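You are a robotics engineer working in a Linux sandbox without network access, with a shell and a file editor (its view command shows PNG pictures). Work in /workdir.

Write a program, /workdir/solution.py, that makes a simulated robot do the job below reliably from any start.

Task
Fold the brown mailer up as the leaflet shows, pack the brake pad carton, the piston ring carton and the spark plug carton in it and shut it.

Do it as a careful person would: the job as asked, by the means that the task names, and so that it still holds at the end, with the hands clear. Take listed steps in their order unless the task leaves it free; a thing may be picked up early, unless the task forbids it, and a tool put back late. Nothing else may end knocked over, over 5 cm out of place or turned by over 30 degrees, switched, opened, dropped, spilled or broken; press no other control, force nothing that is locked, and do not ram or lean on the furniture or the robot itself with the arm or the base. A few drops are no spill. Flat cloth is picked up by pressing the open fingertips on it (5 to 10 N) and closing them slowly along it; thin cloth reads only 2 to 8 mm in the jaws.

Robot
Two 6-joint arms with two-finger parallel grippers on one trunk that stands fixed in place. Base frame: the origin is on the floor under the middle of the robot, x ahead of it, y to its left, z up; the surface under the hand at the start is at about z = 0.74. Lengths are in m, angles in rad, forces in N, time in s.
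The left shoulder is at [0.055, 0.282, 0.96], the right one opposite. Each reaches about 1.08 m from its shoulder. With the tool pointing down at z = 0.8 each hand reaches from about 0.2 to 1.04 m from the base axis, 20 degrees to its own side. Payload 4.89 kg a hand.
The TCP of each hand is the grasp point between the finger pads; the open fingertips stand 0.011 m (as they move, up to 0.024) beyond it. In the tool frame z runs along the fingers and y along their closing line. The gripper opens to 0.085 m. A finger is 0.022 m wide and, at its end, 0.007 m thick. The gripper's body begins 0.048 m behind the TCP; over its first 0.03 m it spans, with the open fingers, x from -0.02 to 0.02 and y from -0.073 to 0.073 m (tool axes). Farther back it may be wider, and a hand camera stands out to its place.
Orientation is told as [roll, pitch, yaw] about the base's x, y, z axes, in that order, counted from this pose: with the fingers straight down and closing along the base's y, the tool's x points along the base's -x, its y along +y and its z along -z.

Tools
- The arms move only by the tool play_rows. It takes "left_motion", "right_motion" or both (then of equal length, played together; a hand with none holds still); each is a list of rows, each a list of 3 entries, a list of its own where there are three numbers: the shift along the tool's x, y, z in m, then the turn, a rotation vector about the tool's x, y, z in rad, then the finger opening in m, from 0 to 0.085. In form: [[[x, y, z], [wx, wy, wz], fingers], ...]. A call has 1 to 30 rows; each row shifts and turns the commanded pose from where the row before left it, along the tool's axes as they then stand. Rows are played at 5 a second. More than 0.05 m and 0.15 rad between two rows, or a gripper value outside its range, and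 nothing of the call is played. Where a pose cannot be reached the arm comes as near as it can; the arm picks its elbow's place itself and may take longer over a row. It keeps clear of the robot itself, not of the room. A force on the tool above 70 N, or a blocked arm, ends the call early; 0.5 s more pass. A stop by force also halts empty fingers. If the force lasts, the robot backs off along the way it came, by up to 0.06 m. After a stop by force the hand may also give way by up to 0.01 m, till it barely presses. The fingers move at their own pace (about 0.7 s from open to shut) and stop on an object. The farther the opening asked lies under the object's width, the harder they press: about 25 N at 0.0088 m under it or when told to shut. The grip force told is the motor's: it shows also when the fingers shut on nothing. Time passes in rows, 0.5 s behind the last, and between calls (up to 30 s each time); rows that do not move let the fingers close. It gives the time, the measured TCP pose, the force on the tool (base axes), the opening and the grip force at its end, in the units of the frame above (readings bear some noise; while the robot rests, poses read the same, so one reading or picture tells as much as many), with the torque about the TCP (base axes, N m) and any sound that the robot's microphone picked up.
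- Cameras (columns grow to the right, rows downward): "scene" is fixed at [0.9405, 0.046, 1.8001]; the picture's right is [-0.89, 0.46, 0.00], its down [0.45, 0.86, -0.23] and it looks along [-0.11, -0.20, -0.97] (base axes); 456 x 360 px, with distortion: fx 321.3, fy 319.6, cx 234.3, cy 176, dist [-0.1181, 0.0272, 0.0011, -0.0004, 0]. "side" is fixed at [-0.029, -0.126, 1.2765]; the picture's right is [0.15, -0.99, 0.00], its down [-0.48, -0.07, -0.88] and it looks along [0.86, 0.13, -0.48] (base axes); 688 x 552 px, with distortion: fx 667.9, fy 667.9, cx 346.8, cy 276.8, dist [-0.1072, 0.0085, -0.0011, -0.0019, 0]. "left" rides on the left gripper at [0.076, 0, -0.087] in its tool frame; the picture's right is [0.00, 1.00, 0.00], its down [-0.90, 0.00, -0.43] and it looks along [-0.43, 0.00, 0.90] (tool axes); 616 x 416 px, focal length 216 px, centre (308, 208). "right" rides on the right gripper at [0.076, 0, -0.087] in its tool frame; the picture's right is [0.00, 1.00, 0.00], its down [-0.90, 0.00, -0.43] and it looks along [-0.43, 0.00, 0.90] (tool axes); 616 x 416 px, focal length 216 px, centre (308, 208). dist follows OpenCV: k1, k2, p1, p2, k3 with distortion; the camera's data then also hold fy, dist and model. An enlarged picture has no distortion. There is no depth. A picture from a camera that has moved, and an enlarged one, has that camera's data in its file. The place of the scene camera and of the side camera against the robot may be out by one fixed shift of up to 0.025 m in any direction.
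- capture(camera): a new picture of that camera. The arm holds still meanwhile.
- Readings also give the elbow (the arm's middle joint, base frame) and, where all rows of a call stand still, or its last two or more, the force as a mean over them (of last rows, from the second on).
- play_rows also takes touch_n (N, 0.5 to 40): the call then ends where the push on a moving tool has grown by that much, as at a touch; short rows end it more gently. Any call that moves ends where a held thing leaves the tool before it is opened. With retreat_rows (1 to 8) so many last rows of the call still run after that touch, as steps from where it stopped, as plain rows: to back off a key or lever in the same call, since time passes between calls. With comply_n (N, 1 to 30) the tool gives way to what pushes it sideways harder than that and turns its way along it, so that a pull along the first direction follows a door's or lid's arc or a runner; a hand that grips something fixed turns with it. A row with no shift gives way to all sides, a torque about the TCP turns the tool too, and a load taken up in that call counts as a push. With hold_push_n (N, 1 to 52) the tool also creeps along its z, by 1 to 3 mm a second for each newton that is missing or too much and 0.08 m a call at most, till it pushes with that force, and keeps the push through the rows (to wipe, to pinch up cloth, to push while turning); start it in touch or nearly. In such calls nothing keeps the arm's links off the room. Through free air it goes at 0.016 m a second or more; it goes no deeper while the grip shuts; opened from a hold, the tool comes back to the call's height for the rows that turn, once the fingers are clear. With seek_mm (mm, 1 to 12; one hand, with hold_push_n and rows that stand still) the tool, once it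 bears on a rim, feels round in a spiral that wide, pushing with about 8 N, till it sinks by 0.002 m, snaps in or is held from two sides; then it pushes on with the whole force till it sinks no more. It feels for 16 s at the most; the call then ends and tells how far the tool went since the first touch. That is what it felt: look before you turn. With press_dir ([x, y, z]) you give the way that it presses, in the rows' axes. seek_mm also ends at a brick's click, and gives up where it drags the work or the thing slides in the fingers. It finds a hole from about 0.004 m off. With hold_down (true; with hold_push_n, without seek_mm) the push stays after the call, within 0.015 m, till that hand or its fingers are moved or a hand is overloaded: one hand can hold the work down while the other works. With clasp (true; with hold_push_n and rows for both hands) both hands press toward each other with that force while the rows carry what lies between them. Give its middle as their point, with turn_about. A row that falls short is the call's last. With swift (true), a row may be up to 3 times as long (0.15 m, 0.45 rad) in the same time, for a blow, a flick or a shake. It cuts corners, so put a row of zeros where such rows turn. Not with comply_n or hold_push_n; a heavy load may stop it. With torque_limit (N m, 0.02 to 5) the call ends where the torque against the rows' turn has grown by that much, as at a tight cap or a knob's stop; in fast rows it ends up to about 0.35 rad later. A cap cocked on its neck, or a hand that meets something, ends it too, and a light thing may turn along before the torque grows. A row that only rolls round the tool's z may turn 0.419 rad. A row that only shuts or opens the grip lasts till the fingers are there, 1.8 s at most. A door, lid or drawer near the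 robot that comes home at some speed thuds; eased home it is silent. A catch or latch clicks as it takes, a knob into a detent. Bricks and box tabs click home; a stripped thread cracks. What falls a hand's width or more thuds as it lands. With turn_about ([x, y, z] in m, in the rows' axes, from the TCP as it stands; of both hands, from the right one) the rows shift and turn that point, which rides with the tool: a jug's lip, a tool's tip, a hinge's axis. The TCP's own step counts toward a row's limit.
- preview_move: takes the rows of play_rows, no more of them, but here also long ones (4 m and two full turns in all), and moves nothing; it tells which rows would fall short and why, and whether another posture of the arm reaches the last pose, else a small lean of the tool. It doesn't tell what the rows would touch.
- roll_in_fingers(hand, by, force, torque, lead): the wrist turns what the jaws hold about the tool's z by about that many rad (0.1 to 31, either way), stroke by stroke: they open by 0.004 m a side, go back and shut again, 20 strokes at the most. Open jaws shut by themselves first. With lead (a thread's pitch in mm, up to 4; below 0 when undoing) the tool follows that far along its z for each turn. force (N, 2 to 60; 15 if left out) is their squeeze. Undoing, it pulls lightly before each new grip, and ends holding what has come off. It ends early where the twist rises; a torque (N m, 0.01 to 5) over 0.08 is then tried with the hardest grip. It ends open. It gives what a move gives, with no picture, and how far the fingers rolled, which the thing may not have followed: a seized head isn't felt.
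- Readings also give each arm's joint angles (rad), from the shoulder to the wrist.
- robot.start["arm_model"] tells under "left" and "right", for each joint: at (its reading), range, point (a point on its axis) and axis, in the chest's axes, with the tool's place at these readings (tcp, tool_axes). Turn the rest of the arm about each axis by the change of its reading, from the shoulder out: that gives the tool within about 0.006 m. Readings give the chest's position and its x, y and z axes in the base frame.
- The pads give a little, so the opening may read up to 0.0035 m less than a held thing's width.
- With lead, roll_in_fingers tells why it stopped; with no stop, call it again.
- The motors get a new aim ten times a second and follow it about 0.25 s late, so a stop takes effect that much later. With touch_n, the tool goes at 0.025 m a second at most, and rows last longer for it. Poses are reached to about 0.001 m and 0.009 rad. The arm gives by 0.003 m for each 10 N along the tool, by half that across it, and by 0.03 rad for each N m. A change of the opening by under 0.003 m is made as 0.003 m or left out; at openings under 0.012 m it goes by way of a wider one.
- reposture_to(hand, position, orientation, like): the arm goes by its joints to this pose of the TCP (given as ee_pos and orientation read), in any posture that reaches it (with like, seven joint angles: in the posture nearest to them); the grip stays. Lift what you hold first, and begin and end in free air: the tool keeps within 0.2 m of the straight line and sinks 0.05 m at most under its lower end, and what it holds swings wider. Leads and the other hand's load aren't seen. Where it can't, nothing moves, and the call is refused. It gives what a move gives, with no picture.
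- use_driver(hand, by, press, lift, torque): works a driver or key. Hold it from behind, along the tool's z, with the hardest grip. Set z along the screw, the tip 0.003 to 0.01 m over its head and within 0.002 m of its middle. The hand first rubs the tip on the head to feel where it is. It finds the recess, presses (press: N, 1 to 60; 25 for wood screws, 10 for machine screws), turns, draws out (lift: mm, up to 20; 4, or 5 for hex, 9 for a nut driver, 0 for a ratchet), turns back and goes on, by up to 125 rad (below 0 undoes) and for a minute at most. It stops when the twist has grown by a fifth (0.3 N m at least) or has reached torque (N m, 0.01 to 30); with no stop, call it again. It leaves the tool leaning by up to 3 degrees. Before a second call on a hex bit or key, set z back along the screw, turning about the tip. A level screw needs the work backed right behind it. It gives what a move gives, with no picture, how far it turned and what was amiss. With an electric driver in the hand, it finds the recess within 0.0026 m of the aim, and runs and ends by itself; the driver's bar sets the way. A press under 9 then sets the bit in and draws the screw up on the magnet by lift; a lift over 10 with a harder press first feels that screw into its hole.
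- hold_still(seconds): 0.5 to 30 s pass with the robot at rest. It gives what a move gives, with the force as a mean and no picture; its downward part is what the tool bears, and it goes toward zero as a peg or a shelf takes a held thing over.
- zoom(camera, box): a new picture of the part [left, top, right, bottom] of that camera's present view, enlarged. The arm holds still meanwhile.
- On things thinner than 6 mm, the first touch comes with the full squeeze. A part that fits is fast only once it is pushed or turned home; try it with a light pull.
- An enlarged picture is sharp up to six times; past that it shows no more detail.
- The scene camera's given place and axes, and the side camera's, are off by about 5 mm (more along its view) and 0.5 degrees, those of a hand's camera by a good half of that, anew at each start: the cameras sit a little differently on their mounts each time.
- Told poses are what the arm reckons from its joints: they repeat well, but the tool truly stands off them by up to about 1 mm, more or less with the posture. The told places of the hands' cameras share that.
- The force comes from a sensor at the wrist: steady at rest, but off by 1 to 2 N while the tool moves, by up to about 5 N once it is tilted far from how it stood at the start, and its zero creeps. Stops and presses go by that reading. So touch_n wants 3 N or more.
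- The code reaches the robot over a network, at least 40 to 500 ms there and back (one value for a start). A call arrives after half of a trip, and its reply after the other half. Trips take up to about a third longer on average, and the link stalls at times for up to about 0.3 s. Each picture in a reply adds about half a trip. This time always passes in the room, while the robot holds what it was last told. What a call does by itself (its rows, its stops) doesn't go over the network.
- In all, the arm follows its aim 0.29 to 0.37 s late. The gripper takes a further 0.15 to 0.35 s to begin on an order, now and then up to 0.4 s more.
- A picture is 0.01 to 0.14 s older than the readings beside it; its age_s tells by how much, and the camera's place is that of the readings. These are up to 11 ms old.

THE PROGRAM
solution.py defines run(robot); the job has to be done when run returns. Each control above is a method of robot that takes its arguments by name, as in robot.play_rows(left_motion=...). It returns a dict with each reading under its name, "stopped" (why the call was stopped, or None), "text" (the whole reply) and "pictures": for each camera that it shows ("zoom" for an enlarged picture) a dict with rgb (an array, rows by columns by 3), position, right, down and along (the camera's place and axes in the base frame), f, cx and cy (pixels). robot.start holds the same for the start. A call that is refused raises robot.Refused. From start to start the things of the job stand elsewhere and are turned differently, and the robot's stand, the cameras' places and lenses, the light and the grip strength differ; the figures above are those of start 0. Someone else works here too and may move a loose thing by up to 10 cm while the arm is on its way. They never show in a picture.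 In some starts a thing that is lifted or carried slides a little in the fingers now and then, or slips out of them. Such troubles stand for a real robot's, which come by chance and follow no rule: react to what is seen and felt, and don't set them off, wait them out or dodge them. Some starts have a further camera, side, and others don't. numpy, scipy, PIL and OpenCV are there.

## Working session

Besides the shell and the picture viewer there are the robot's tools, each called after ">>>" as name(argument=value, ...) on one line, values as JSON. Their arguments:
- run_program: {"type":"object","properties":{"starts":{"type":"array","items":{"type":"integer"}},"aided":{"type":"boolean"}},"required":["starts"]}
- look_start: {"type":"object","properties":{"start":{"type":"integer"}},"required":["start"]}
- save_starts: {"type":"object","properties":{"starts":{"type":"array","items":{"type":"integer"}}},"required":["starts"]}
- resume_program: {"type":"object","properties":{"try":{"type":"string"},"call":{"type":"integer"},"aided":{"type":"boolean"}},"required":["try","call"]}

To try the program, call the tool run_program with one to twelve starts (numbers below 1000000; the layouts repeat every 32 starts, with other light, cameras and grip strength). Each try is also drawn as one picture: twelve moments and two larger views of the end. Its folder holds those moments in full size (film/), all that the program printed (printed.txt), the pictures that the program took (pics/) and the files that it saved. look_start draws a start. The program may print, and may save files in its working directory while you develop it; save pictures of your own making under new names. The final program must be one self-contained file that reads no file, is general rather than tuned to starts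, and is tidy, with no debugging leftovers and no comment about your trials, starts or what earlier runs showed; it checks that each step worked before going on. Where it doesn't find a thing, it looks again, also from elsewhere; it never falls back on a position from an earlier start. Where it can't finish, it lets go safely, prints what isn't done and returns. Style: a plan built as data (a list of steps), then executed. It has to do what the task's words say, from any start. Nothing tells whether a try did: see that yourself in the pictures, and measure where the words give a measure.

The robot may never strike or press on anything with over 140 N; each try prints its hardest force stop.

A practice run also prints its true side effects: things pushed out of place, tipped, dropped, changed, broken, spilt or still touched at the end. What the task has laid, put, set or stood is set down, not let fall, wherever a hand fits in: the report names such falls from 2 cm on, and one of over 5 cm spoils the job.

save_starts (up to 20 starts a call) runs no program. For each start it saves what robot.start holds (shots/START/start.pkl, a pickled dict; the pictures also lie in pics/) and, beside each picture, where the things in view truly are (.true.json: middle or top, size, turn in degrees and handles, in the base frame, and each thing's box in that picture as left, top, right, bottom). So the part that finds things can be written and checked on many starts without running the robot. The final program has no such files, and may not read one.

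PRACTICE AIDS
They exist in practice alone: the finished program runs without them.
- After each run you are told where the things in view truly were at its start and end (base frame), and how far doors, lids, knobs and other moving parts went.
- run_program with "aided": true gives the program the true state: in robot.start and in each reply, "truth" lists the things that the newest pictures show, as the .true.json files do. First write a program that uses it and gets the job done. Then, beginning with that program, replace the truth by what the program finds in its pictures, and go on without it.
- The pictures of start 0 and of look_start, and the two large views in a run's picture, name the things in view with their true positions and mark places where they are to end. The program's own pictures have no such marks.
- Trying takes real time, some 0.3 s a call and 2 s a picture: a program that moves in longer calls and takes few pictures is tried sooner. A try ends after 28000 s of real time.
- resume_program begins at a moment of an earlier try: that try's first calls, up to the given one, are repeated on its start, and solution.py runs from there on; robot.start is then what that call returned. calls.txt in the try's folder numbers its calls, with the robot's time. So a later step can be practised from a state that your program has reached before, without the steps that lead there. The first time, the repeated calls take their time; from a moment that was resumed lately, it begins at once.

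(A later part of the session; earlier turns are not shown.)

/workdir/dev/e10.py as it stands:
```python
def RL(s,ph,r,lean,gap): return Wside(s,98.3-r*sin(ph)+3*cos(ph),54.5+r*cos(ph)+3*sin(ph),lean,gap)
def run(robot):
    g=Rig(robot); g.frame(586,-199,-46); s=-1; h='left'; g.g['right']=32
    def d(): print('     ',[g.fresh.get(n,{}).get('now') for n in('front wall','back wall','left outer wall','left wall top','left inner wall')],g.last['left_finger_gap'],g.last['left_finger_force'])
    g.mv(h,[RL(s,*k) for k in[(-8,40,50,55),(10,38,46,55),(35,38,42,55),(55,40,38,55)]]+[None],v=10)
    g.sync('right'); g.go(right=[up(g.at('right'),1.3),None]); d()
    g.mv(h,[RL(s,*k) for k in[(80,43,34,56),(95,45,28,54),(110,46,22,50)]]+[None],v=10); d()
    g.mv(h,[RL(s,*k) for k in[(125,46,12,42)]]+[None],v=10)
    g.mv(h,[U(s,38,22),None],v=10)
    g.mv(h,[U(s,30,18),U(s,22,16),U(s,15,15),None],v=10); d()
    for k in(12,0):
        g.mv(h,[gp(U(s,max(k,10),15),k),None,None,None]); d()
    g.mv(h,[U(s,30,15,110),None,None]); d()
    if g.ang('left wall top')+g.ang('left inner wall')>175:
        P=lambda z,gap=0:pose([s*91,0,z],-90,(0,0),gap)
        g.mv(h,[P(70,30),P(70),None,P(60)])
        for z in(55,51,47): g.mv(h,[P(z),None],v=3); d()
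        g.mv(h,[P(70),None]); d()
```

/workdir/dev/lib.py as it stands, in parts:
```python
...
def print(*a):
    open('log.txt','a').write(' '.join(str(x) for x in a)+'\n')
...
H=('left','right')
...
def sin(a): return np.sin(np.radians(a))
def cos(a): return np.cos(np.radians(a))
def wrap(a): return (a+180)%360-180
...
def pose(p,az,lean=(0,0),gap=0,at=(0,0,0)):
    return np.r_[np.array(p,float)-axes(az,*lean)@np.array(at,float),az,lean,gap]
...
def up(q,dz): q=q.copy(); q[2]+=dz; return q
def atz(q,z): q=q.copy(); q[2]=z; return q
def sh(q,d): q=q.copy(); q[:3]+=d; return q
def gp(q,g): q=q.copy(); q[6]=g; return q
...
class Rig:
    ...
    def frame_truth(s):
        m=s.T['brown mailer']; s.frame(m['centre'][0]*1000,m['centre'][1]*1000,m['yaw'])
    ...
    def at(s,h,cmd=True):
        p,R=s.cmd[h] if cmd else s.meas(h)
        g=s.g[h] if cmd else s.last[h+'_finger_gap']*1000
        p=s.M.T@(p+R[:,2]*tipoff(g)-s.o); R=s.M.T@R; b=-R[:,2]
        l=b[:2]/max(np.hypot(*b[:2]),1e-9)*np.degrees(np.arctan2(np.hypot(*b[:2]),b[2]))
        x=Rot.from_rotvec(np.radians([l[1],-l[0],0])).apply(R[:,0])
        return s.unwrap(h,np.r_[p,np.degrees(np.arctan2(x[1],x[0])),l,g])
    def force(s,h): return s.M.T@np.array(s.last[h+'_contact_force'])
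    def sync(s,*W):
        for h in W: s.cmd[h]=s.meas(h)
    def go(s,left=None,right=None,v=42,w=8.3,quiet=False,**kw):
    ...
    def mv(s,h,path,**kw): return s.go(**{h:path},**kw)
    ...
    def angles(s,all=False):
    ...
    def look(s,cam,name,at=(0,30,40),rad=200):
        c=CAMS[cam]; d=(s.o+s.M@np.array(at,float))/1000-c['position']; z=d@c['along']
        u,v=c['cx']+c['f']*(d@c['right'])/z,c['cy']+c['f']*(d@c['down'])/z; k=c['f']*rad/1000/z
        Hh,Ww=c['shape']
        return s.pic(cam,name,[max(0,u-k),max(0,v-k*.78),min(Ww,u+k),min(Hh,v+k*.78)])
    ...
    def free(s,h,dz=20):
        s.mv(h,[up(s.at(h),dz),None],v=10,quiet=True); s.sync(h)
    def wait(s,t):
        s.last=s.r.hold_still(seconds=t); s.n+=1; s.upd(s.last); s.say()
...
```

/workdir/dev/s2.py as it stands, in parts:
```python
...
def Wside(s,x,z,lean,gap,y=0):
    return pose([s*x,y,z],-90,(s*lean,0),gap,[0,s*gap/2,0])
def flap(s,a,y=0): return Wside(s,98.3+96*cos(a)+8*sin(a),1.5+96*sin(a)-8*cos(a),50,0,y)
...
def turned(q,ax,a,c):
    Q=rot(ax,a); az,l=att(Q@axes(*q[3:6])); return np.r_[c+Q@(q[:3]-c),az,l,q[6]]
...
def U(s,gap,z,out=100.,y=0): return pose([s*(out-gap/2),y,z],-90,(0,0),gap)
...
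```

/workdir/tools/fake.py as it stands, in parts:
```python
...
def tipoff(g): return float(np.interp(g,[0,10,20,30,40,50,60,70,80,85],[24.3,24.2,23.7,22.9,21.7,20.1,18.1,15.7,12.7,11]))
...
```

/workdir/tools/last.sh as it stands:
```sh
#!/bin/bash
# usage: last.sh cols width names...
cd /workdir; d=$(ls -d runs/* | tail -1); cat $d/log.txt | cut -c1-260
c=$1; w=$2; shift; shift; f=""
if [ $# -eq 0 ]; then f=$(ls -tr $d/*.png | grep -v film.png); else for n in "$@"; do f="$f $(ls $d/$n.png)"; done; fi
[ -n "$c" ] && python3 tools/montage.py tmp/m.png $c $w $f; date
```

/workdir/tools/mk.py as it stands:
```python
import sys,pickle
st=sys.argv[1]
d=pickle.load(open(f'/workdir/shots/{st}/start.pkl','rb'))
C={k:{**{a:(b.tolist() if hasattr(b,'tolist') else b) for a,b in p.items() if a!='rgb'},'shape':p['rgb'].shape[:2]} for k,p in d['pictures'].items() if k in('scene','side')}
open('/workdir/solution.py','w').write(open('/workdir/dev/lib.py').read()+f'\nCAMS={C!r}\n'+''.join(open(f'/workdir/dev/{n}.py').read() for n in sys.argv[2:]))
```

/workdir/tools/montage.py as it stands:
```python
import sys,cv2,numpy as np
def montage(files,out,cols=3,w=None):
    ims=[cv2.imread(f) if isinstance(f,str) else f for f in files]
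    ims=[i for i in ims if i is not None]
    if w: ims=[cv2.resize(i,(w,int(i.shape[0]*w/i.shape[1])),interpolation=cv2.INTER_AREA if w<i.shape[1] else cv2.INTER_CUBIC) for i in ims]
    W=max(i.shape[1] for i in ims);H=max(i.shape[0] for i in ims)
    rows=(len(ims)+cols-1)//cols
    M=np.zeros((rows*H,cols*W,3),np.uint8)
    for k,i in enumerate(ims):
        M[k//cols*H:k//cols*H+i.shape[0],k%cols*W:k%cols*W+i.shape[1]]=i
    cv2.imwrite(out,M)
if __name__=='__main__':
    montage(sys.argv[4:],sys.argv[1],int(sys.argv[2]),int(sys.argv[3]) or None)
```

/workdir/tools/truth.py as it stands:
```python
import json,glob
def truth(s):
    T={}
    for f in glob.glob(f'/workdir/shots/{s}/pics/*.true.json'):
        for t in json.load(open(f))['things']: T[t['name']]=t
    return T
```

>>> resume_program(try="030_start4", call=44, aided=true)

```text
start 4: the program ran to its end; ended at 145 s after 10 calls; force stops 0; side effects: mailer right front ear is still touched; mailer right back ear is still touched; mailer left inner is still touched; mailer lid is still touched; mailer right dust is still touched; picture: runs/035_start4/film.png
truly, at the start (base frame, m): brown mailer middle [0.633, -0.188, 0.741], turned -47.0 degrees; brake pad carton middle [0.471, 0.099, 0.751], turned 166.0 degrees; brown mailer inside top [0.636, -0.185, 0.743], turned -47.0 degrees; piston ring carton middle [0.753, 0.129, 0.749], turned 156.0 degrees; spark plug carton middle [0.861, -0.26, 0.752], turned -55.0 degrees; brown mailer left back ear middle [0.611, -0.043, 0.741], turned to 0.0 degrees (shut 90.0, open 0.0); brown mailer left inner wall middle [0.507, -0.054, 0.741], turned to 0.0 degrees (shut 90.0, open 0.0); brown mailer left lid wing middle [0.684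, 0.007, 0.741], turned to 0.0 degrees (shut 90.0, open 0.0); brown mailer front wall middle [0.571, -0.247, 0.741], turned to 0.0 degrees (shut 90.0, open 0.0); brown mailer left wall top middle [0.527, -0.076, 0.741], turned to 0.0 degrees (shut 90.0, open 0.0); brown mailer left outer wall middle [0.547, -0.097, 0.741], turned to -0.0 degrees (shut 90.0, open 0.0); brown mailer right front ear middle [0.655, -0.334, 0.741], turned to -0.0 degrees (shut 90.0, open 0.0); brown mailer left front ear middle [0.489, -0.158, 0.741], turned to -0.0 degrees (shut 90.0, open 0.0); brown mailer right outer wall middle [0.719, -0.279, 0.741], turned to -0.0 degrees (shut 90.0, open 0.0); brown mailer right wall top middle [0.74, -0.301, 0.741], turned to 0.0 degrees (shut 90.0, open 0.0); brown mailer lid middle [0.756, -0.072, 0.741], turned to -0.0 degrees (shut 90.0, open 0.0)
truly, at the end (base frame, m): brown mailer middle [0.586, -0.198, 0.741], turned -46.0 degrees; brake pad carton middle [0.471, 0.099, 0.751], turned 166.0 degrees; brown mailer inside top [0.588, -0.195, 0.743], turned -46.0 degrees; piston ring carton middle [0.753, 0.129, 0.749], turned 156.0 degrees; spark plug carton middle [0.861, -0.26, 0.752], turned -55.0 degrees; brown mailer left outer wall middle [0.517, -0.127, 0.768], turned to 88.7 degrees (shut 90.0, open 0.0); brown mailer left inner wall middle [0.526, -0.136, 0.772], turned to 100.1 degrees (shut 90.0, open 0.0); brown mailer left wall top middle [0.519, -0.129, 0.796], turned to 65.0 degrees (shut 90.0, open 0.0); brown mailer left front ear middle [0.496, -0.152, 0.766], turned to 89.5 degrees (shut 90.0, open 0.0); brown mailer left back ear middle [0.544, -0.106, 0.768], turned to 89.4 degrees (shut 90.0, open 0.0); brown mailer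 right back ear middle [0.676, -0.243, 0.768], turned to 89.3 degrees (shut 90.0, open 0.0); brown mailer right front ear middle [0.628, -0.289, 0.766], turned to 88.5 degrees (shut 90.0, open 0.0); brown mailer right outer wall middle [0.672, -0.288, 0.742], turned to 0.6 degrees (shut 90.0, open 0.0); brown mailer right lid wing middle [0.707, -0.229, 0.853], turned to -0.5 degrees (shut 90.0, open 0.0); brown mailer right wall top middle [0.693, -0.31, 0.742], turned to 0.4 degrees (shut 90.0, open 0.0); brown mailer left lid wing middle [0.557, -0.078, 0.854], turned to 8.9 degrees (shut 90.0, open 0.0)
truly, parts that move: brown mailer left back ear turns from 90 (shut) to 0 (open) degrees: 0 at the start, 0 to 90.1 on the way, 89.4 at the end; brown mailer left inner wall turns from 90 (shut) to 0 (open) degrees: 0 at the start, 0 to 111 on the way, 100.1 at the end; brown mailer left lid wing turns from 90 (shut) to 0 (open) degrees: 0 at the start, 0 to 9 on the way, 8.9 at the end; brown mailer front wall turns from 90 (shut) to 0 (open) degrees: 0 at the start, 0 to 0 on the way, 0 at the end; brown mailer left wall top turns from 90 (shut) to 0 (open) degrees: 0 at the start, 0 to 72.7 on the way, 65 at the end; brown mailer left outer wall turns from 90 (shut) to 0 (open) degrees: -0 at the start, -0 to 90.5 on the way, 88.7 at the end; brown mailer right front ear turns from 90 (shut) to 0 (open) degrees: -0 at the start, -0 to 91.9 on the way, 88.5 at the end; brown mailer left front ear turns from 90 (shut) to 0 (open) degrees: -0 at the start, -0 to 90.3 on the way, 89.5 at the end
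```

```bash
cd /workdir && tools/last.sh
```

```text
frame 586 -199 -46
#1 t129 L -89,0,64.4 F -3,1,4 g56 | LFE=90 RFE=90 LBE=90 RBE=91 LO=90 LT=38 LI=13 LW=9 @(0,0,1) 0
#2 t130 R 94,1,39.2 F 2,-1,10 g34 | @(1,0,1) 0
      [None, None, 90.5, 38.9, 12.6] 0.0552 0.0
#3 t133 L -77,-0,33.6 F -1,1,4 g51 | LT=69 LI=44
      [None, None, 90.0, 68.7, 43.8] 0.0507 1.4
#4 t134 L -79,0,28.1 F 1,1,3 g42 | LT=71 LI=58
#5 t136 L -81,-0,23.4 F 0,0,3 g38 | LT=72 LI=68
   >> ['stopped in row 4 (left hand): the held thing left the tool; the commanded pose is now the measured one']
#7 t139 L -91,-0,15.8 F 3,-0,3 g15 | LI=100
      [None, None, 89.2, 72.7, 99.6] 0.0151 2.4
#8 t141 L -94,0,15.7 F 1,0,3 g12 | RFE=89 RBE=90 LT=70 LI=107 @(-1,1,1) 0
      [None, None, 89.7, 69.7, 107.1] 0.0115 2.5
#9 t143 L -95,0,15.3 F 0,0,4 g9 | LI=111
      [None, None, 90.0, 69.1, 111.0] 0.0092 33.0
#10 t144 L -95,0,14.8 F 1,-0,0 g30 | LO=89 LT=65 LI=100
      [None, None, 88.7, 65.1, 100.1] 0.0305 1.0
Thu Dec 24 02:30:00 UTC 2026
```

```bash
cd /workdir && cat >> dev/s2.py <<'E'
def RL(s,ph,r,lean,gap): return Wside(s,98.3-r*sin(ph)+3*cos(ph),54.5+r*cos(ph)+3*sin(ph),lean,gap)
def EP(x,z,gap): return pose([x,0,z],0,(0,0),gap)
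def ear_press(g):
    g.go(right=[EP(99,85,85),EP(99,62,85)])
    g.go(right=[EP(*k) for k in[(99,55,85),(98,51,70),(97,48,58),(96,45.5,46),(94,42,28)]]+[None],v=12)
    g.go(right=[EP(94,37,28),None])
E
python3 - <<'E'
s=open('/workdir/dev/e10.py').read()
s=s.replace("; g.g['right']=32","").replace("    g.mv(h,[RL(s,*k) for k in[(-8","    ear_press(g); g.go(left=[flap(-1,a) for a in (28,40,52,64,76,88)]+[None],v=20)\n    g.mv(h,[RL(s,*k) for k in[(-8")
s=s.replace("g.sync('right'); g.go(right=[up(g.at('right'),1.3),None])","g.go(right=[EP(94,43,28),None])")
open('/workdir/dev/e10.py','w').write(s)
E
python3 tools/mk.py 4 s2 e10; python3 -c "
import sys; sys.path[:0]=['tools']
from truth import truth
print({truth(s)['brown mailer']['centre'][2] for s in range(32)})"
```

```text
{0.741, 0.742}
```

>>> resume_program(try="030_start4", call=41, aided=true)

```text
start 4: the program ran to its end; ended at 150 s after 19 calls; force stops 0; side effects: mailer right front ear is still touched; mailer right back ear is still touched; picture: runs/036_start4/film.png
truly, at the start (base frame, m): brown mailer middle [0.633, -0.188, 0.741], turned -47.0 degrees; brake pad carton middle [0.471, 0.099, 0.751], turned 166.0 degrees; brown mailer inside top [0.636, -0.185, 0.743], turned -47.0 degrees; piston ring carton middle [0.753, 0.129, 0.749], turned 156.0 degrees; spark plug carton middle [0.861, -0.26, 0.752], turned -55.0 degrees; brown mailer left back ear middle [0.611, -0.043, 0.741], turned to 0.0 degrees (shut 90.0, open 0.0); brown mailer left inner wall middle [0.507, -0.054, 0.741], turned to 0.0 degrees (shut 90.0, open 0.0); brown mailer left lid wing middle [0.684, 0.007, 0.741], turned to 0.0 degrees (shut 90.0, open 0.0); brown mailer front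 wall middle [0.571, -0.247, 0.741], turned to 0.0 degrees (shut 90.0, open 0.0); brown mailer left wall top middle [0.527, -0.076, 0.741], turned to 0.0 degrees (shut 90.0, open 0.0); brown mailer left outer wall middle [0.547, -0.097, 0.741], turned to -0.0 degrees (shut 90.0, open 0.0); brown mailer right front ear middle [0.655, -0.334, 0.741], turned to -0.0 degrees (shut 90.0, open 0.0); brown mailer left front ear middle [0.489, -0.158, 0.741], turned to -0.0 degrees (shut 90.0, open 0.0); brown mailer right outer wall middle [0.719, -0.279, 0.741], turned to -0.0 degrees (shut 90.0, open 0.0); brown mailer right wall top middle [0.74, -0.301, 0.741], turned to 0.0 degrees (shut 90.0, open 0.0); brown mailer lid middle [0.756, -0.072, 0.741], turned to -0.0 degrees (shut 90.0, open 0.0)
truly, at the end (base frame, m): brown mailer middle [0.587, -0.199, 0.741], turned -46.0 degrees; brake pad carton middle [0.471, 0.099, 0.751], turned 166.0 degrees; brown mailer inside top [0.59, -0.196, 0.743], turned -46.0 degrees; piston ring carton middle [0.753, 0.129, 0.749], turned 156.0 degrees; spark plug carton middle [0.861, -0.26, 0.752], turned -55.0 degrees; brown mailer left wall top middle [0.52, -0.13, 0.795], turned to 90.3 degrees (shut 90.0, open 0.0); brown mailer right back ear middle [0.679, -0.245, 0.768], turned to 85.9 degrees (shut 90.0, open 0.0); brown mailer right front ear middle [0.63, -0.293, 0.768], turned to 83.8 degrees (shut 90.0, open 0.0); brown mailer left inner wall middle [0.523, -0.133, 0.768], turned to 88.9 degrees (shut 90.0, open 0.0); brown mailer left outer wall middle [0.518, -0.128, 0.768], turned to 89.4 degrees (shut 90.0, open 0.0); brown mailer left lid wing middle [0.558, -0.079, 0.854], turned to 8.9 degrees (shut 90.0,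 open 0.0); brown mailer right outer wall middle [0.673, -0.289, 0.742], turned to 0.6 degrees (shut 90.0, open 0.0); brown mailer left front ear middle [0.496, -0.154, 0.768], turned to 89.5 degrees (shut 90.0, open 0.0); brown mailer left back ear middle [0.545, -0.107, 0.768], turned to 89.5 degrees (shut 90.0, open 0.0); brown mailer right lid wing middle [0.708, -0.23, 0.853], turned to -0.7 degrees (shut 90.0, open 0.0); brown mailer right wall top middle [0.694, -0.31, 0.742], turned to 0.3 degrees (shut 90.0, open 0.0)
truly, parts that move: brown mailer left back ear turns from 90 (shut) to 0 (open) degrees: 0 at the start, 0 to 90.1 on the way, 89.5 at the end; brown mailer left inner wall turns from 90 (shut) to 0 (open) degrees: 0 at the start, 0 to 109 on the way, 88.9 at the end; brown mailer left lid wing turns from 90 (shut) to 0 (open) degrees: 0 at the start, 0 to 9 on the way, 8.9 at the end; brown mailer front wall turns from 90 (shut) to 0 (open) degrees: 0 at the start, 0 to 92.3 on the way, 92.3 at the end; brown mailer left wall top turns from 90 (shut) to 0 (open) degrees: 0 at the start, 0 to 98.7 on the way, 90.3 at the end; brown mailer left outer wall turns from 90 (shut) to 0 (open) degrees: -0 at the start, -0 to 90.5 on the way, 89.4 at the end; brown mailer right front ear turns from 90 (shut) to 0 (open) degrees: -0 at the start, -0 to 92.9 on the way, 83.8 at the end; brown mailer left front ear turns from 90 (shut) to 0 (open) degrees: -0 at the start, -0 to 90.3 on the way, 89.5 at the end
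```

```bash
cd /workdir && tools/last.sh
```

```text
frame 586 -199 -46
#1 t114 R 100,1,61.8 F 1,-1,1 g85 | LFE=90 RFE=86 LBE=83 RBE=86 LO=42 @(0,0,1) 0
#2 t117 R 95,1,44.1 F 0,0,4 g28 | F=89 B=87 RFE=92 RBE=92
#3 t118 R 95,1,41.9 F -0,-0,11 g30 ERR1,1,5 | F=92 B=89 @(0,0,2) 0
#4 t122 L -110,-1,98.2 F -2,-0,2 g0 | LBE=89 LO=81 LT=4 LI=3 LW=9 @(1,-1,2) 0
#5 t125 L -90,-1,64.2 F -3,1,3 g55 | LO=90 LT=38 LI=13 @(1,-1,1) 0
#6 t126 R 94,1,44.2 F 1,-0,4 g28 | @(1,0,1) 0
      [None, None, 90.5, 38.8, 11.8] 0.0552 0.1
#7 t129 L -77,-1,33.2 F -0,1,3 g51 | LT=98 LI=11 @(2,-1,1) 0
      [None, None, 89.6, 98.3, 11.0] 0.0507 0.8
#8 t130 L -79,-0,27.5 F 1,-0,4 g42 | LI=28 @(1,0,1) 0
#9 t132 L -81,-1,23.4 F 1,-0,2 g38 | LI=40
   >> ['stopped in row 4 (right hand): the held thing left the tool; the commanded pose is now the measured one']
#11 t135 L -90,-0,19.2 F 3,-0,8 g20 ERR3,-0,4 | RFE=86 RBE=88 LO=89 LT=88 LI=75 @(-1,1,1) 0
      [None, None, 88.7, 88.2, 75.4] 0.0199 18.3
#12 t137 L -91,-0,19.7 F 1,-0,9 g18 ERR3,-0,5 | LT=81 LI=86
      [None, None, 88.7, 81.2, 85.9] 0.0176 21.3
#13 t140 L -94,-0,19.0 F -2,0,10 g9 ERR1,-0,4 | RFE=84 RBE=86 LT=71 LI=109 @(1,1,1) 0
      [None, None, 90.1, 71.2, 109.0] 0.0092 26.8
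#14 t142 L -95,-0,14.6 F -0,-0,1 g30 | LT=78 LI=101
      [None, None, 89.6, 77.8, 101.2] 0.0305 0.0
#15 t144 L -90,-1,59.9 F -1,-0,1 g0 | 
   >> ['heard: click, click']
#16 t145 L -90,-0,56.3 F -0,-0,4 g0 | LT=81 LI=98
      [None, None, 89.5, 81.2, 97.9] 0.0 25.2
#17 t147 L -90,-0,56.0 F -0,-0,11 g0 ERR1,-0,5 | LO=90
      [None, None, 90.2, 81.2, 97.9] 0.0 25.2
#18 t149 L -89,-0,54.8 F -1,-0,17 g0 ERR2,-0,8 | LT=91 LI=90
      [None, None, 90.5, 90.6, 89.9] 0.0 25.4
#19 t150 L -91,-0,69.7 F -0,-0,1 g0 | 
      [None, None, 89.4, 90.3, 88.9] 0.0 25.3
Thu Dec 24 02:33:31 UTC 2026
```

```bash
cd /workdir
cat >> dev/s2.py <<'E'
def roll(g,s):
    h=H[s>0]
    g.mv(h,[RL(s,*k) for k in[(-8,40,50,55),(10,40,46,55),(35,41,42,55),(55,44,38,57)]]+[None],v=10)
    if s<0: g.go(right=[EP(94,43,28),None])
    g.mv(h,[RL(s,*k) for k in[(80,47,34,60),(95,49,28,58),(110,49,22,53),(125,49,12,45)]]+[U(s,38,20),U(s,30,14),None],v=10)
    z=g.at(h,False)[2]+1.5
    g.mv(h,[U(s,22,z),U(s,15,z+.5),gp(U(s,10,z+1),0),None,None],v=10)
    g.mv(h,[U(s,30,z+1,110),None,None])
    P=lambda z,gap=0:pose([s*91,0,z],-90,(0,0),gap)
    g.mv(h,[up(g.at(h),55),P(70),None,P(60)])
    g.mv(h,[P(46),None],v=4)
    g.mv(h,[P(70),None])
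E
cat > dev/e10.py <<'E'
def run(robot):
    g=Rig(robot); g.frame_truth(); g.g['right']=28
    q=gp(U(-1,10,18),0); g.go(left=[up(gp(q,35),52),None,gp(q,35)]); g.go(left=[q]); c=np.array([-100.,0,0])
    g.free('right',50)
    g.go(right=[Wside(1,200,110,30,0),Wside(1,245,70,50,0),Wside(1,240,10,50,0)],left=[None,None,turned(q,'y',-8,c)])
    g.go(right=[Wside(1,194,10,50,0),None],v=15)
    g.go(right=[flap(1,20),flap(1,32),None],left=[None,q,None],v=10)
    g.go(right=[flap(1,a) for a in(45,60,75,88)]+[None],v=15)
    roll(g,1)
    g.go(left=[gp(q,30)]); g.go(left=[up(gp(q,30),80)]); g.go(left=pose([-200,0,150],-90),right=pose([200,0,150],-90)); g.wait(1)
    g.look('side','c',(0,0,80),200); print(g.angles(True))
E
python3 tools/mk.py 4 s2 e10
```

```text
(no output)
```

>>> resume_program(try="036_start4", call=60, aided=true)

```text
start 4: the program ran to its end; ended at 191 s after 20 calls; force stops 0; side effects: none; picture: runs/037_start4/film.png
truly, at the start (base frame, m): brown mailer middle [0.633, -0.188, 0.741], turned -47.0 degrees; brake pad carton middle [0.471, 0.099, 0.751], turned 166.0 degrees; brown mailer inside top [0.636, -0.185, 0.743], turned -47.0 degrees; piston ring carton middle [0.753, 0.129, 0.749], turned 156.0 degrees; spark plug carton middle [0.861, -0.26, 0.752], turned -55.0 degrees; brown mailer left back ear middle [0.611, -0.043, 0.741], turned to 0.0 degrees (shut 90.0, open 0.0); brown mailer left inner wall middle [0.507, -0.054, 0.741], turned to 0.0 degrees (shut 90.0, open 0.0); brown mailer left lid wing middle [0.684, 0.007, 0.741], turned to 0.0 degrees (shut 90.0, open 0.0); brown mailer front wall middle [0.571, -0.247, 0.741], turned to 0.0 degrees (shut 90.0, open 0.0); brown mailer left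 wall top middle [0.527, -0.076, 0.741], turned to 0.0 degrees (shut 90.0, open 0.0); brown mailer left outer wall middle [0.547, -0.097, 0.741], turned to -0.0 degrees (shut 90.0, open 0.0); brown mailer right front ear middle [0.655, -0.334, 0.741], turned to -0.0 degrees (shut 90.0, open 0.0); brown mailer left front ear middle [0.489, -0.158, 0.741], turned to -0.0 degrees (shut 90.0, open 0.0); brown mailer right outer wall middle [0.719, -0.279, 0.741], turned to -0.0 degrees (shut 90.0, open 0.0); brown mailer right wall top middle [0.74, -0.301, 0.741], turned to 0.0 degrees (shut 90.0, open 0.0); brown mailer lid middle [0.756, -0.072, 0.741], turned to -0.0 degrees (shut 90.0, open 0.0)
truly, at the end (base frame, m): brown mailer middle [0.587, -0.199, 0.742], turned -46.0 degrees; brake pad carton middle [0.471, 0.099, 0.751], turned 166.0 degrees; brown mailer inside top [0.59, -0.196, 0.743], turned -46.0 degrees; piston ring carton middle [0.753, 0.129, 0.749], turned 156.0 degrees; spark plug carton middle [0.861, -0.26, 0.752], turned -55.0 degrees; brown mailer left lid wing middle [0.556, -0.082, 0.854], turned to 8.9 degrees (shut 90.0, open 0.0); brown mailer right lid wing middle [0.706, -0.233, 0.854], turned to -0.7 degrees (shut 90.0, open 0.0); brown mailer right wall top middle [0.653, -0.268, 0.794], turned to 94.9 degrees (shut 90.0, open 0.0); brown mailer left wall top middle [0.521, -0.13, 0.795], turned to 89.5 degrees (shut 90.0, open 0.0); brown mailer right outer wall middle [0.655, -0.27, 0.768], turned to 89.5 degrees (shut 90.0, open 0.0); brown mailer left outer wall middle [0.519, -0.128, 0.768], turned to 89.5 degrees (shut 90.0, open 0.0); brown mailer left inner wall middle [0.524, -0.133, 0.769], turned to 89.8 degrees (shut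 90.0, open 0.0); brown mailer right inner wall middle [0.65, -0.265, 0.768], turned to 84.8 degrees (shut 90.0, open 0.0); brown mailer right back ear middle [0.677, -0.245, 0.767], turned to 89.5 degrees (shut 90.0, open 0.0); brown mailer right front ear middle [0.629, -0.291, 0.767], turned to 89.5 degrees (shut 90.0, open 0.0); brown mailer left front ear middle [0.497, -0.154, 0.767], turned to 89.5 degrees (shut 90.0, open 0.0)
truly, parts that move: brown mailer left back ear turns from 90 (shut) to 0 (open) degrees: 0 at the start, 0 to 90.1 on the way, 89.5 at the end; brown mailer left inner wall turns from 90 (shut) to 0 (open) degrees: 0 at the start, 0 to 109 on the way, 89.8 at the end; brown mailer left lid wing turns from 90 (shut) to 0 (open) degrees: 0 at the start, 0 to 9 on the way, 8.9 at the end; brown mailer front wall turns from 90 (shut) to 0 (open) degrees: 0 at the start, 0 to 92.3 on the way, 87.8 at the end; brown mailer left wall top turns from 90 (shut) to 0 (open) degrees: 0 at the start, 0 to 98.7 on the way, 89.5 at the end; brown mailer left outer wall turns from 90 (shut) to 0 (open) degrees: -0 at the start, -0 to 90.5 on the way, 89.5 at the end; brown mailer right front ear turns from 90 (shut) to 0 (open) degrees: -0 at the start, -0 to 92.9 on the way, 89.5 at the end; brown mailer left front ear turns from 90 (shut) to 0 (open) degrees: -0 at the start, -0 to 90.3 on the way, 89.5 at the end
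```

```bash
cd /workdir && tools/last.sh 1 600
```

```text
frame 587.0 -199.0 -46.0
#1 t152 L -94,0,18.3 F -0,-1,2 g35 | LFE=90 RFE=84 LBE=90 RBE=86 LO=89 LT=90 LI=89 LW=9 @(0,0,1) 0
#2 t154 L -94,0,18.4 F -1,1,1 g10 | @(0,0,2) 0
#4 t161 L -97,1,18.8 F -1,0,1 g10 R 240,0,10.1 F -2,-3,3 g0 | F=88 B=88 @(-1,-0,15) 0 tilt8
#5 t163 R 194,-0,10.0 F -2,-3,2 g0 | @(-1,-0,14) 0 tilt8
#6 t165 L -94,0,19.1 F -1,-1,1 g10 R 184,-0,46.0 F -2,-3,2 g0 | RO=26 RT=8 RI=7 @(1,-1,5) 0 tilt1
#7 t168 R 110,0,97.3 F -1,-3,3 g0 | RFE=88 RBE=88 RO=80 RT=6 RI=5 @(0,0,3) 0 tilt1
#8 t171 R 87,-0,65.2 F 1,-2,4 g58 | RFE=90 RBE=90 RO=90 RT=39 RI=13 @(-1,-1,1) 0
   >> ['stopped in row 10 (right hand): the held thing left the tool; the commanded pose is now the measured one']
#10 t175 R 85,0,14.3 F -0,-0,3 g30 | RT=99 RI=53 @(0,0,2) 0
#11 t177 R 95,0,17.0 F -0,-0,0 g9 | RT=72 RI=108
#12 t178 R 95,0,17.3 F 1,-0,1 g30 | RT=78 RI=102
#13 t180 R 91,-0,60.1 F 1,-0,1 g0 | 
   >> ['heard: click, click']
#14 t182 R 90,0,54.4 F -2,-4,19 g0 ERR-1,0,8 | RT=95 RI=85
#15 t184 R 91,0,70.2 F -1,0,0 g0 | 
#16 t186 L -94,0,18.8 F 0,-0,1 g30 | 
#17 t187 L -95,0,97.6 F -0,-0,1 g30 | 
#18 t189 L -199,1,149.6 F -0,0,1 g0 R 200,-1,149.5 F 1,-0,-0 g0 | 
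#19 t191 L -199,1,149.9 F -0,0,1 g0 R 200,-1,149.8 F 1,-0,-0 g0 | 
  pic c 
LFE=90 RFE=90 RBE=90 LO=90 LT=90 LI=90 RO=90 RT=95 RI=85 LW=9
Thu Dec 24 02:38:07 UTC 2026
```

View /workdir/tmp/m.png

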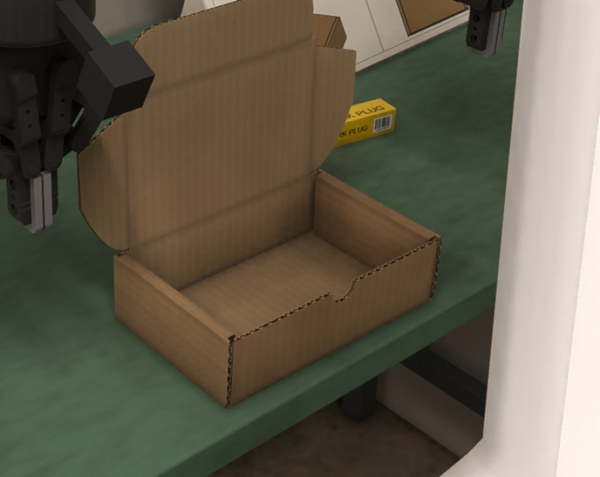

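```bash
cd /workdir
python3 -c "
import sys; sys.path[:0]=['tools']
from truth import truth
T=truth(4)
for k in T:
  if 'carton' in k or 'inside' in k: print(T[k])"
cat >> dev/s2.py <<'E'
def carry(g,h,name,w,Ht,depth,X,Y=3,turn=0,lean=0):
    t=g.T[name]; p=g.M.T@(np.array(t['centre'])*1000-g.o); a=wrap(t['yaw']-g.yaw)
    step=90 if 'piston' in name else 180
    az=(a+90+step/2)%step-step/2-90+turn; print(name,p,az)
    L=lambda az:(lean*cos(az),lean*sin(az))
    G=lambda z,gap:pose([p[0],p[1],z],az,L(az),gap); P=lambda z,gap:pose([X,Y,z],-90,L(-90),gap); z=Ht-depth; o=min(85,w+24)
    g.mv(h,[G(130,o),G(45,o),None,None]); f0=g.force(h)
    g.mv(h,[G(z,o),None]); g.mv(h,[G(z+tipoff(w-12)-tipoff(w),w-12),None,None]); k=tipoff(w-12)-tipoff(w)
    g.mv(h,[G(110,w-12),None,None]); print('weight',g.force(h)-f0)
    s=1 if h=='right' else -1
    g.mv(h,[pose([s*230,min(p[1],60),110],-90,L(-90),w-12),pose([s*200,-15,100],-90,L(-90),w-12),sh(P(90,w-12),[0,-12,0]),P(z+k+12,w-12),None])
    g.mv(h,[P(z+k+3,w-12),None],v=4)
    g.mv(h,[P(z+2.5,w+4),None,None]); g.mv(h,[P(80,w+4)],v=20)
    print(g.M.T@(np.array(g.T[name]['centre'])*1000-g.o),wrap(g.T[name]['yaw']-g.yaw))
def away(g,h):
    s=1 if h=='right' else -1
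    g.mv(h,[atz(sh(g.at(h),[0,-15,0]),110),pose([s*240,-15,130],-90,(0,0),g.g[h])])
E
cat > dev/e10.py <<'E'
def run(robot):
    g=Rig(robot); g.frame_truth()
    for n,c,y in(('brake pad carton',[.471,.099,.751],166),('piston ring carton',[.753,.129,.749],156),('spark plug carton',[.861,-.26,.752],-55)): g.T.setdefault(n,dict(centre=c,yaw=y))
    g.go(left=pose([-240,0,150],-90),right=pose([240,0,150],-90)); g.go(left=pose([-240,200,150],-90))
    carry(g,'left','piston ring carton',56,18,10,-27,lean=15); away(g,'left')
    carry(g,'right','spark plug carton',24,24,12,44)
    P=lambda x,z:pose([x,3,z],-90,(0,0),0)
    g.go(right=[P(16,50),None,P(16,15),None]); g.go(right=[P(-14,15),P(39,15),P(20,15),P(20,80)],v=10)
    away(g,'right'); g.look('scene','a',(0,0,30),150)
    for n in('piston ring carton','spark plug carton'): print(g.M.T@(np.array(g.T[n]['centre'])*1000-g.o),wrap(g.T[n]['yaw']-g.yaw))
    carry(g,'left','brake pad carton',52,22,10,13); away(g,'left')
    g.look('scene','b',(0,0,30),150);  g.look('side','c',(0,0,60),200)
    for n in('piston ring carton','spark plug carton'): print(g.M.T@(np.array(g.T[n]['centre'])*1000-g.o),wrap(g.T[n]['yaw']-g.yaw))
E
python3 tools/mk.py 4 s2 e10;  ATPOSE=1 ALL=1 python3 tools/fake.py 4 554 276 0 | head -8; tail -1 runs/037_start4/calls.txt
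```

```text
{'name': 'brake pad carton', 'centre': [0.471, 0.099, 0.751], 'size': [0.084, 0.052, 0.022], 'yaw': 166.0, 'tilt': 0, 'foot_top_z': [0.74, 0.762], 'box': [294, 64, 341, 133]}
{'name': 'brown mailer inside', 'top': [0.636, -0.185, 0.743], 'size': [0.152, 0.091], 'yaw': -47.0}
{'name': 'piston ring carton', 'centre': [0.753, 0.129, 0.749], 'size': [0.056, 0.056, 0.018], 'yaw': 156.0, 'tilt': 0, 'foot_top_z': [0.74, 0.758], 'box': [310, 231, 346, 264]}
{'name': 'spark plug carton', 'centre': [0.861, -0.26, 0.752], 'size': [0.088, 0.024, 0.024], 'yaw': -55.0, 'tilt': 0, 'foot_top_z': [0.74, 0.764], 'box': [139, 272, 178, 302]}
#1 t2 run:290 reach 199 q7 83 hands 274 V 611 table 166
#2 t4 run:290 reach 308 q7 79 hands 313 V 644 table 166
#3 t7 carry:276 reach 158 q7 83 hands 322 V 728 table 58
#4 t8 carry:277 reach 175 q7 83 hands 337 V 728 table 21
#5 t9 carry:277 reach 174 q7 83 hands 336 V 727 table 23
#6 t11 carry:278 reach 160 q7 83 hands 320 V 727 table 57
#7 t16 carry:280 reach 123 q7 91 hands 91 V 696 table 35
#8 t17 carry:281 reach 134 q7 90 hands 125 V 444 table 26
80 190.9 s zoom
```

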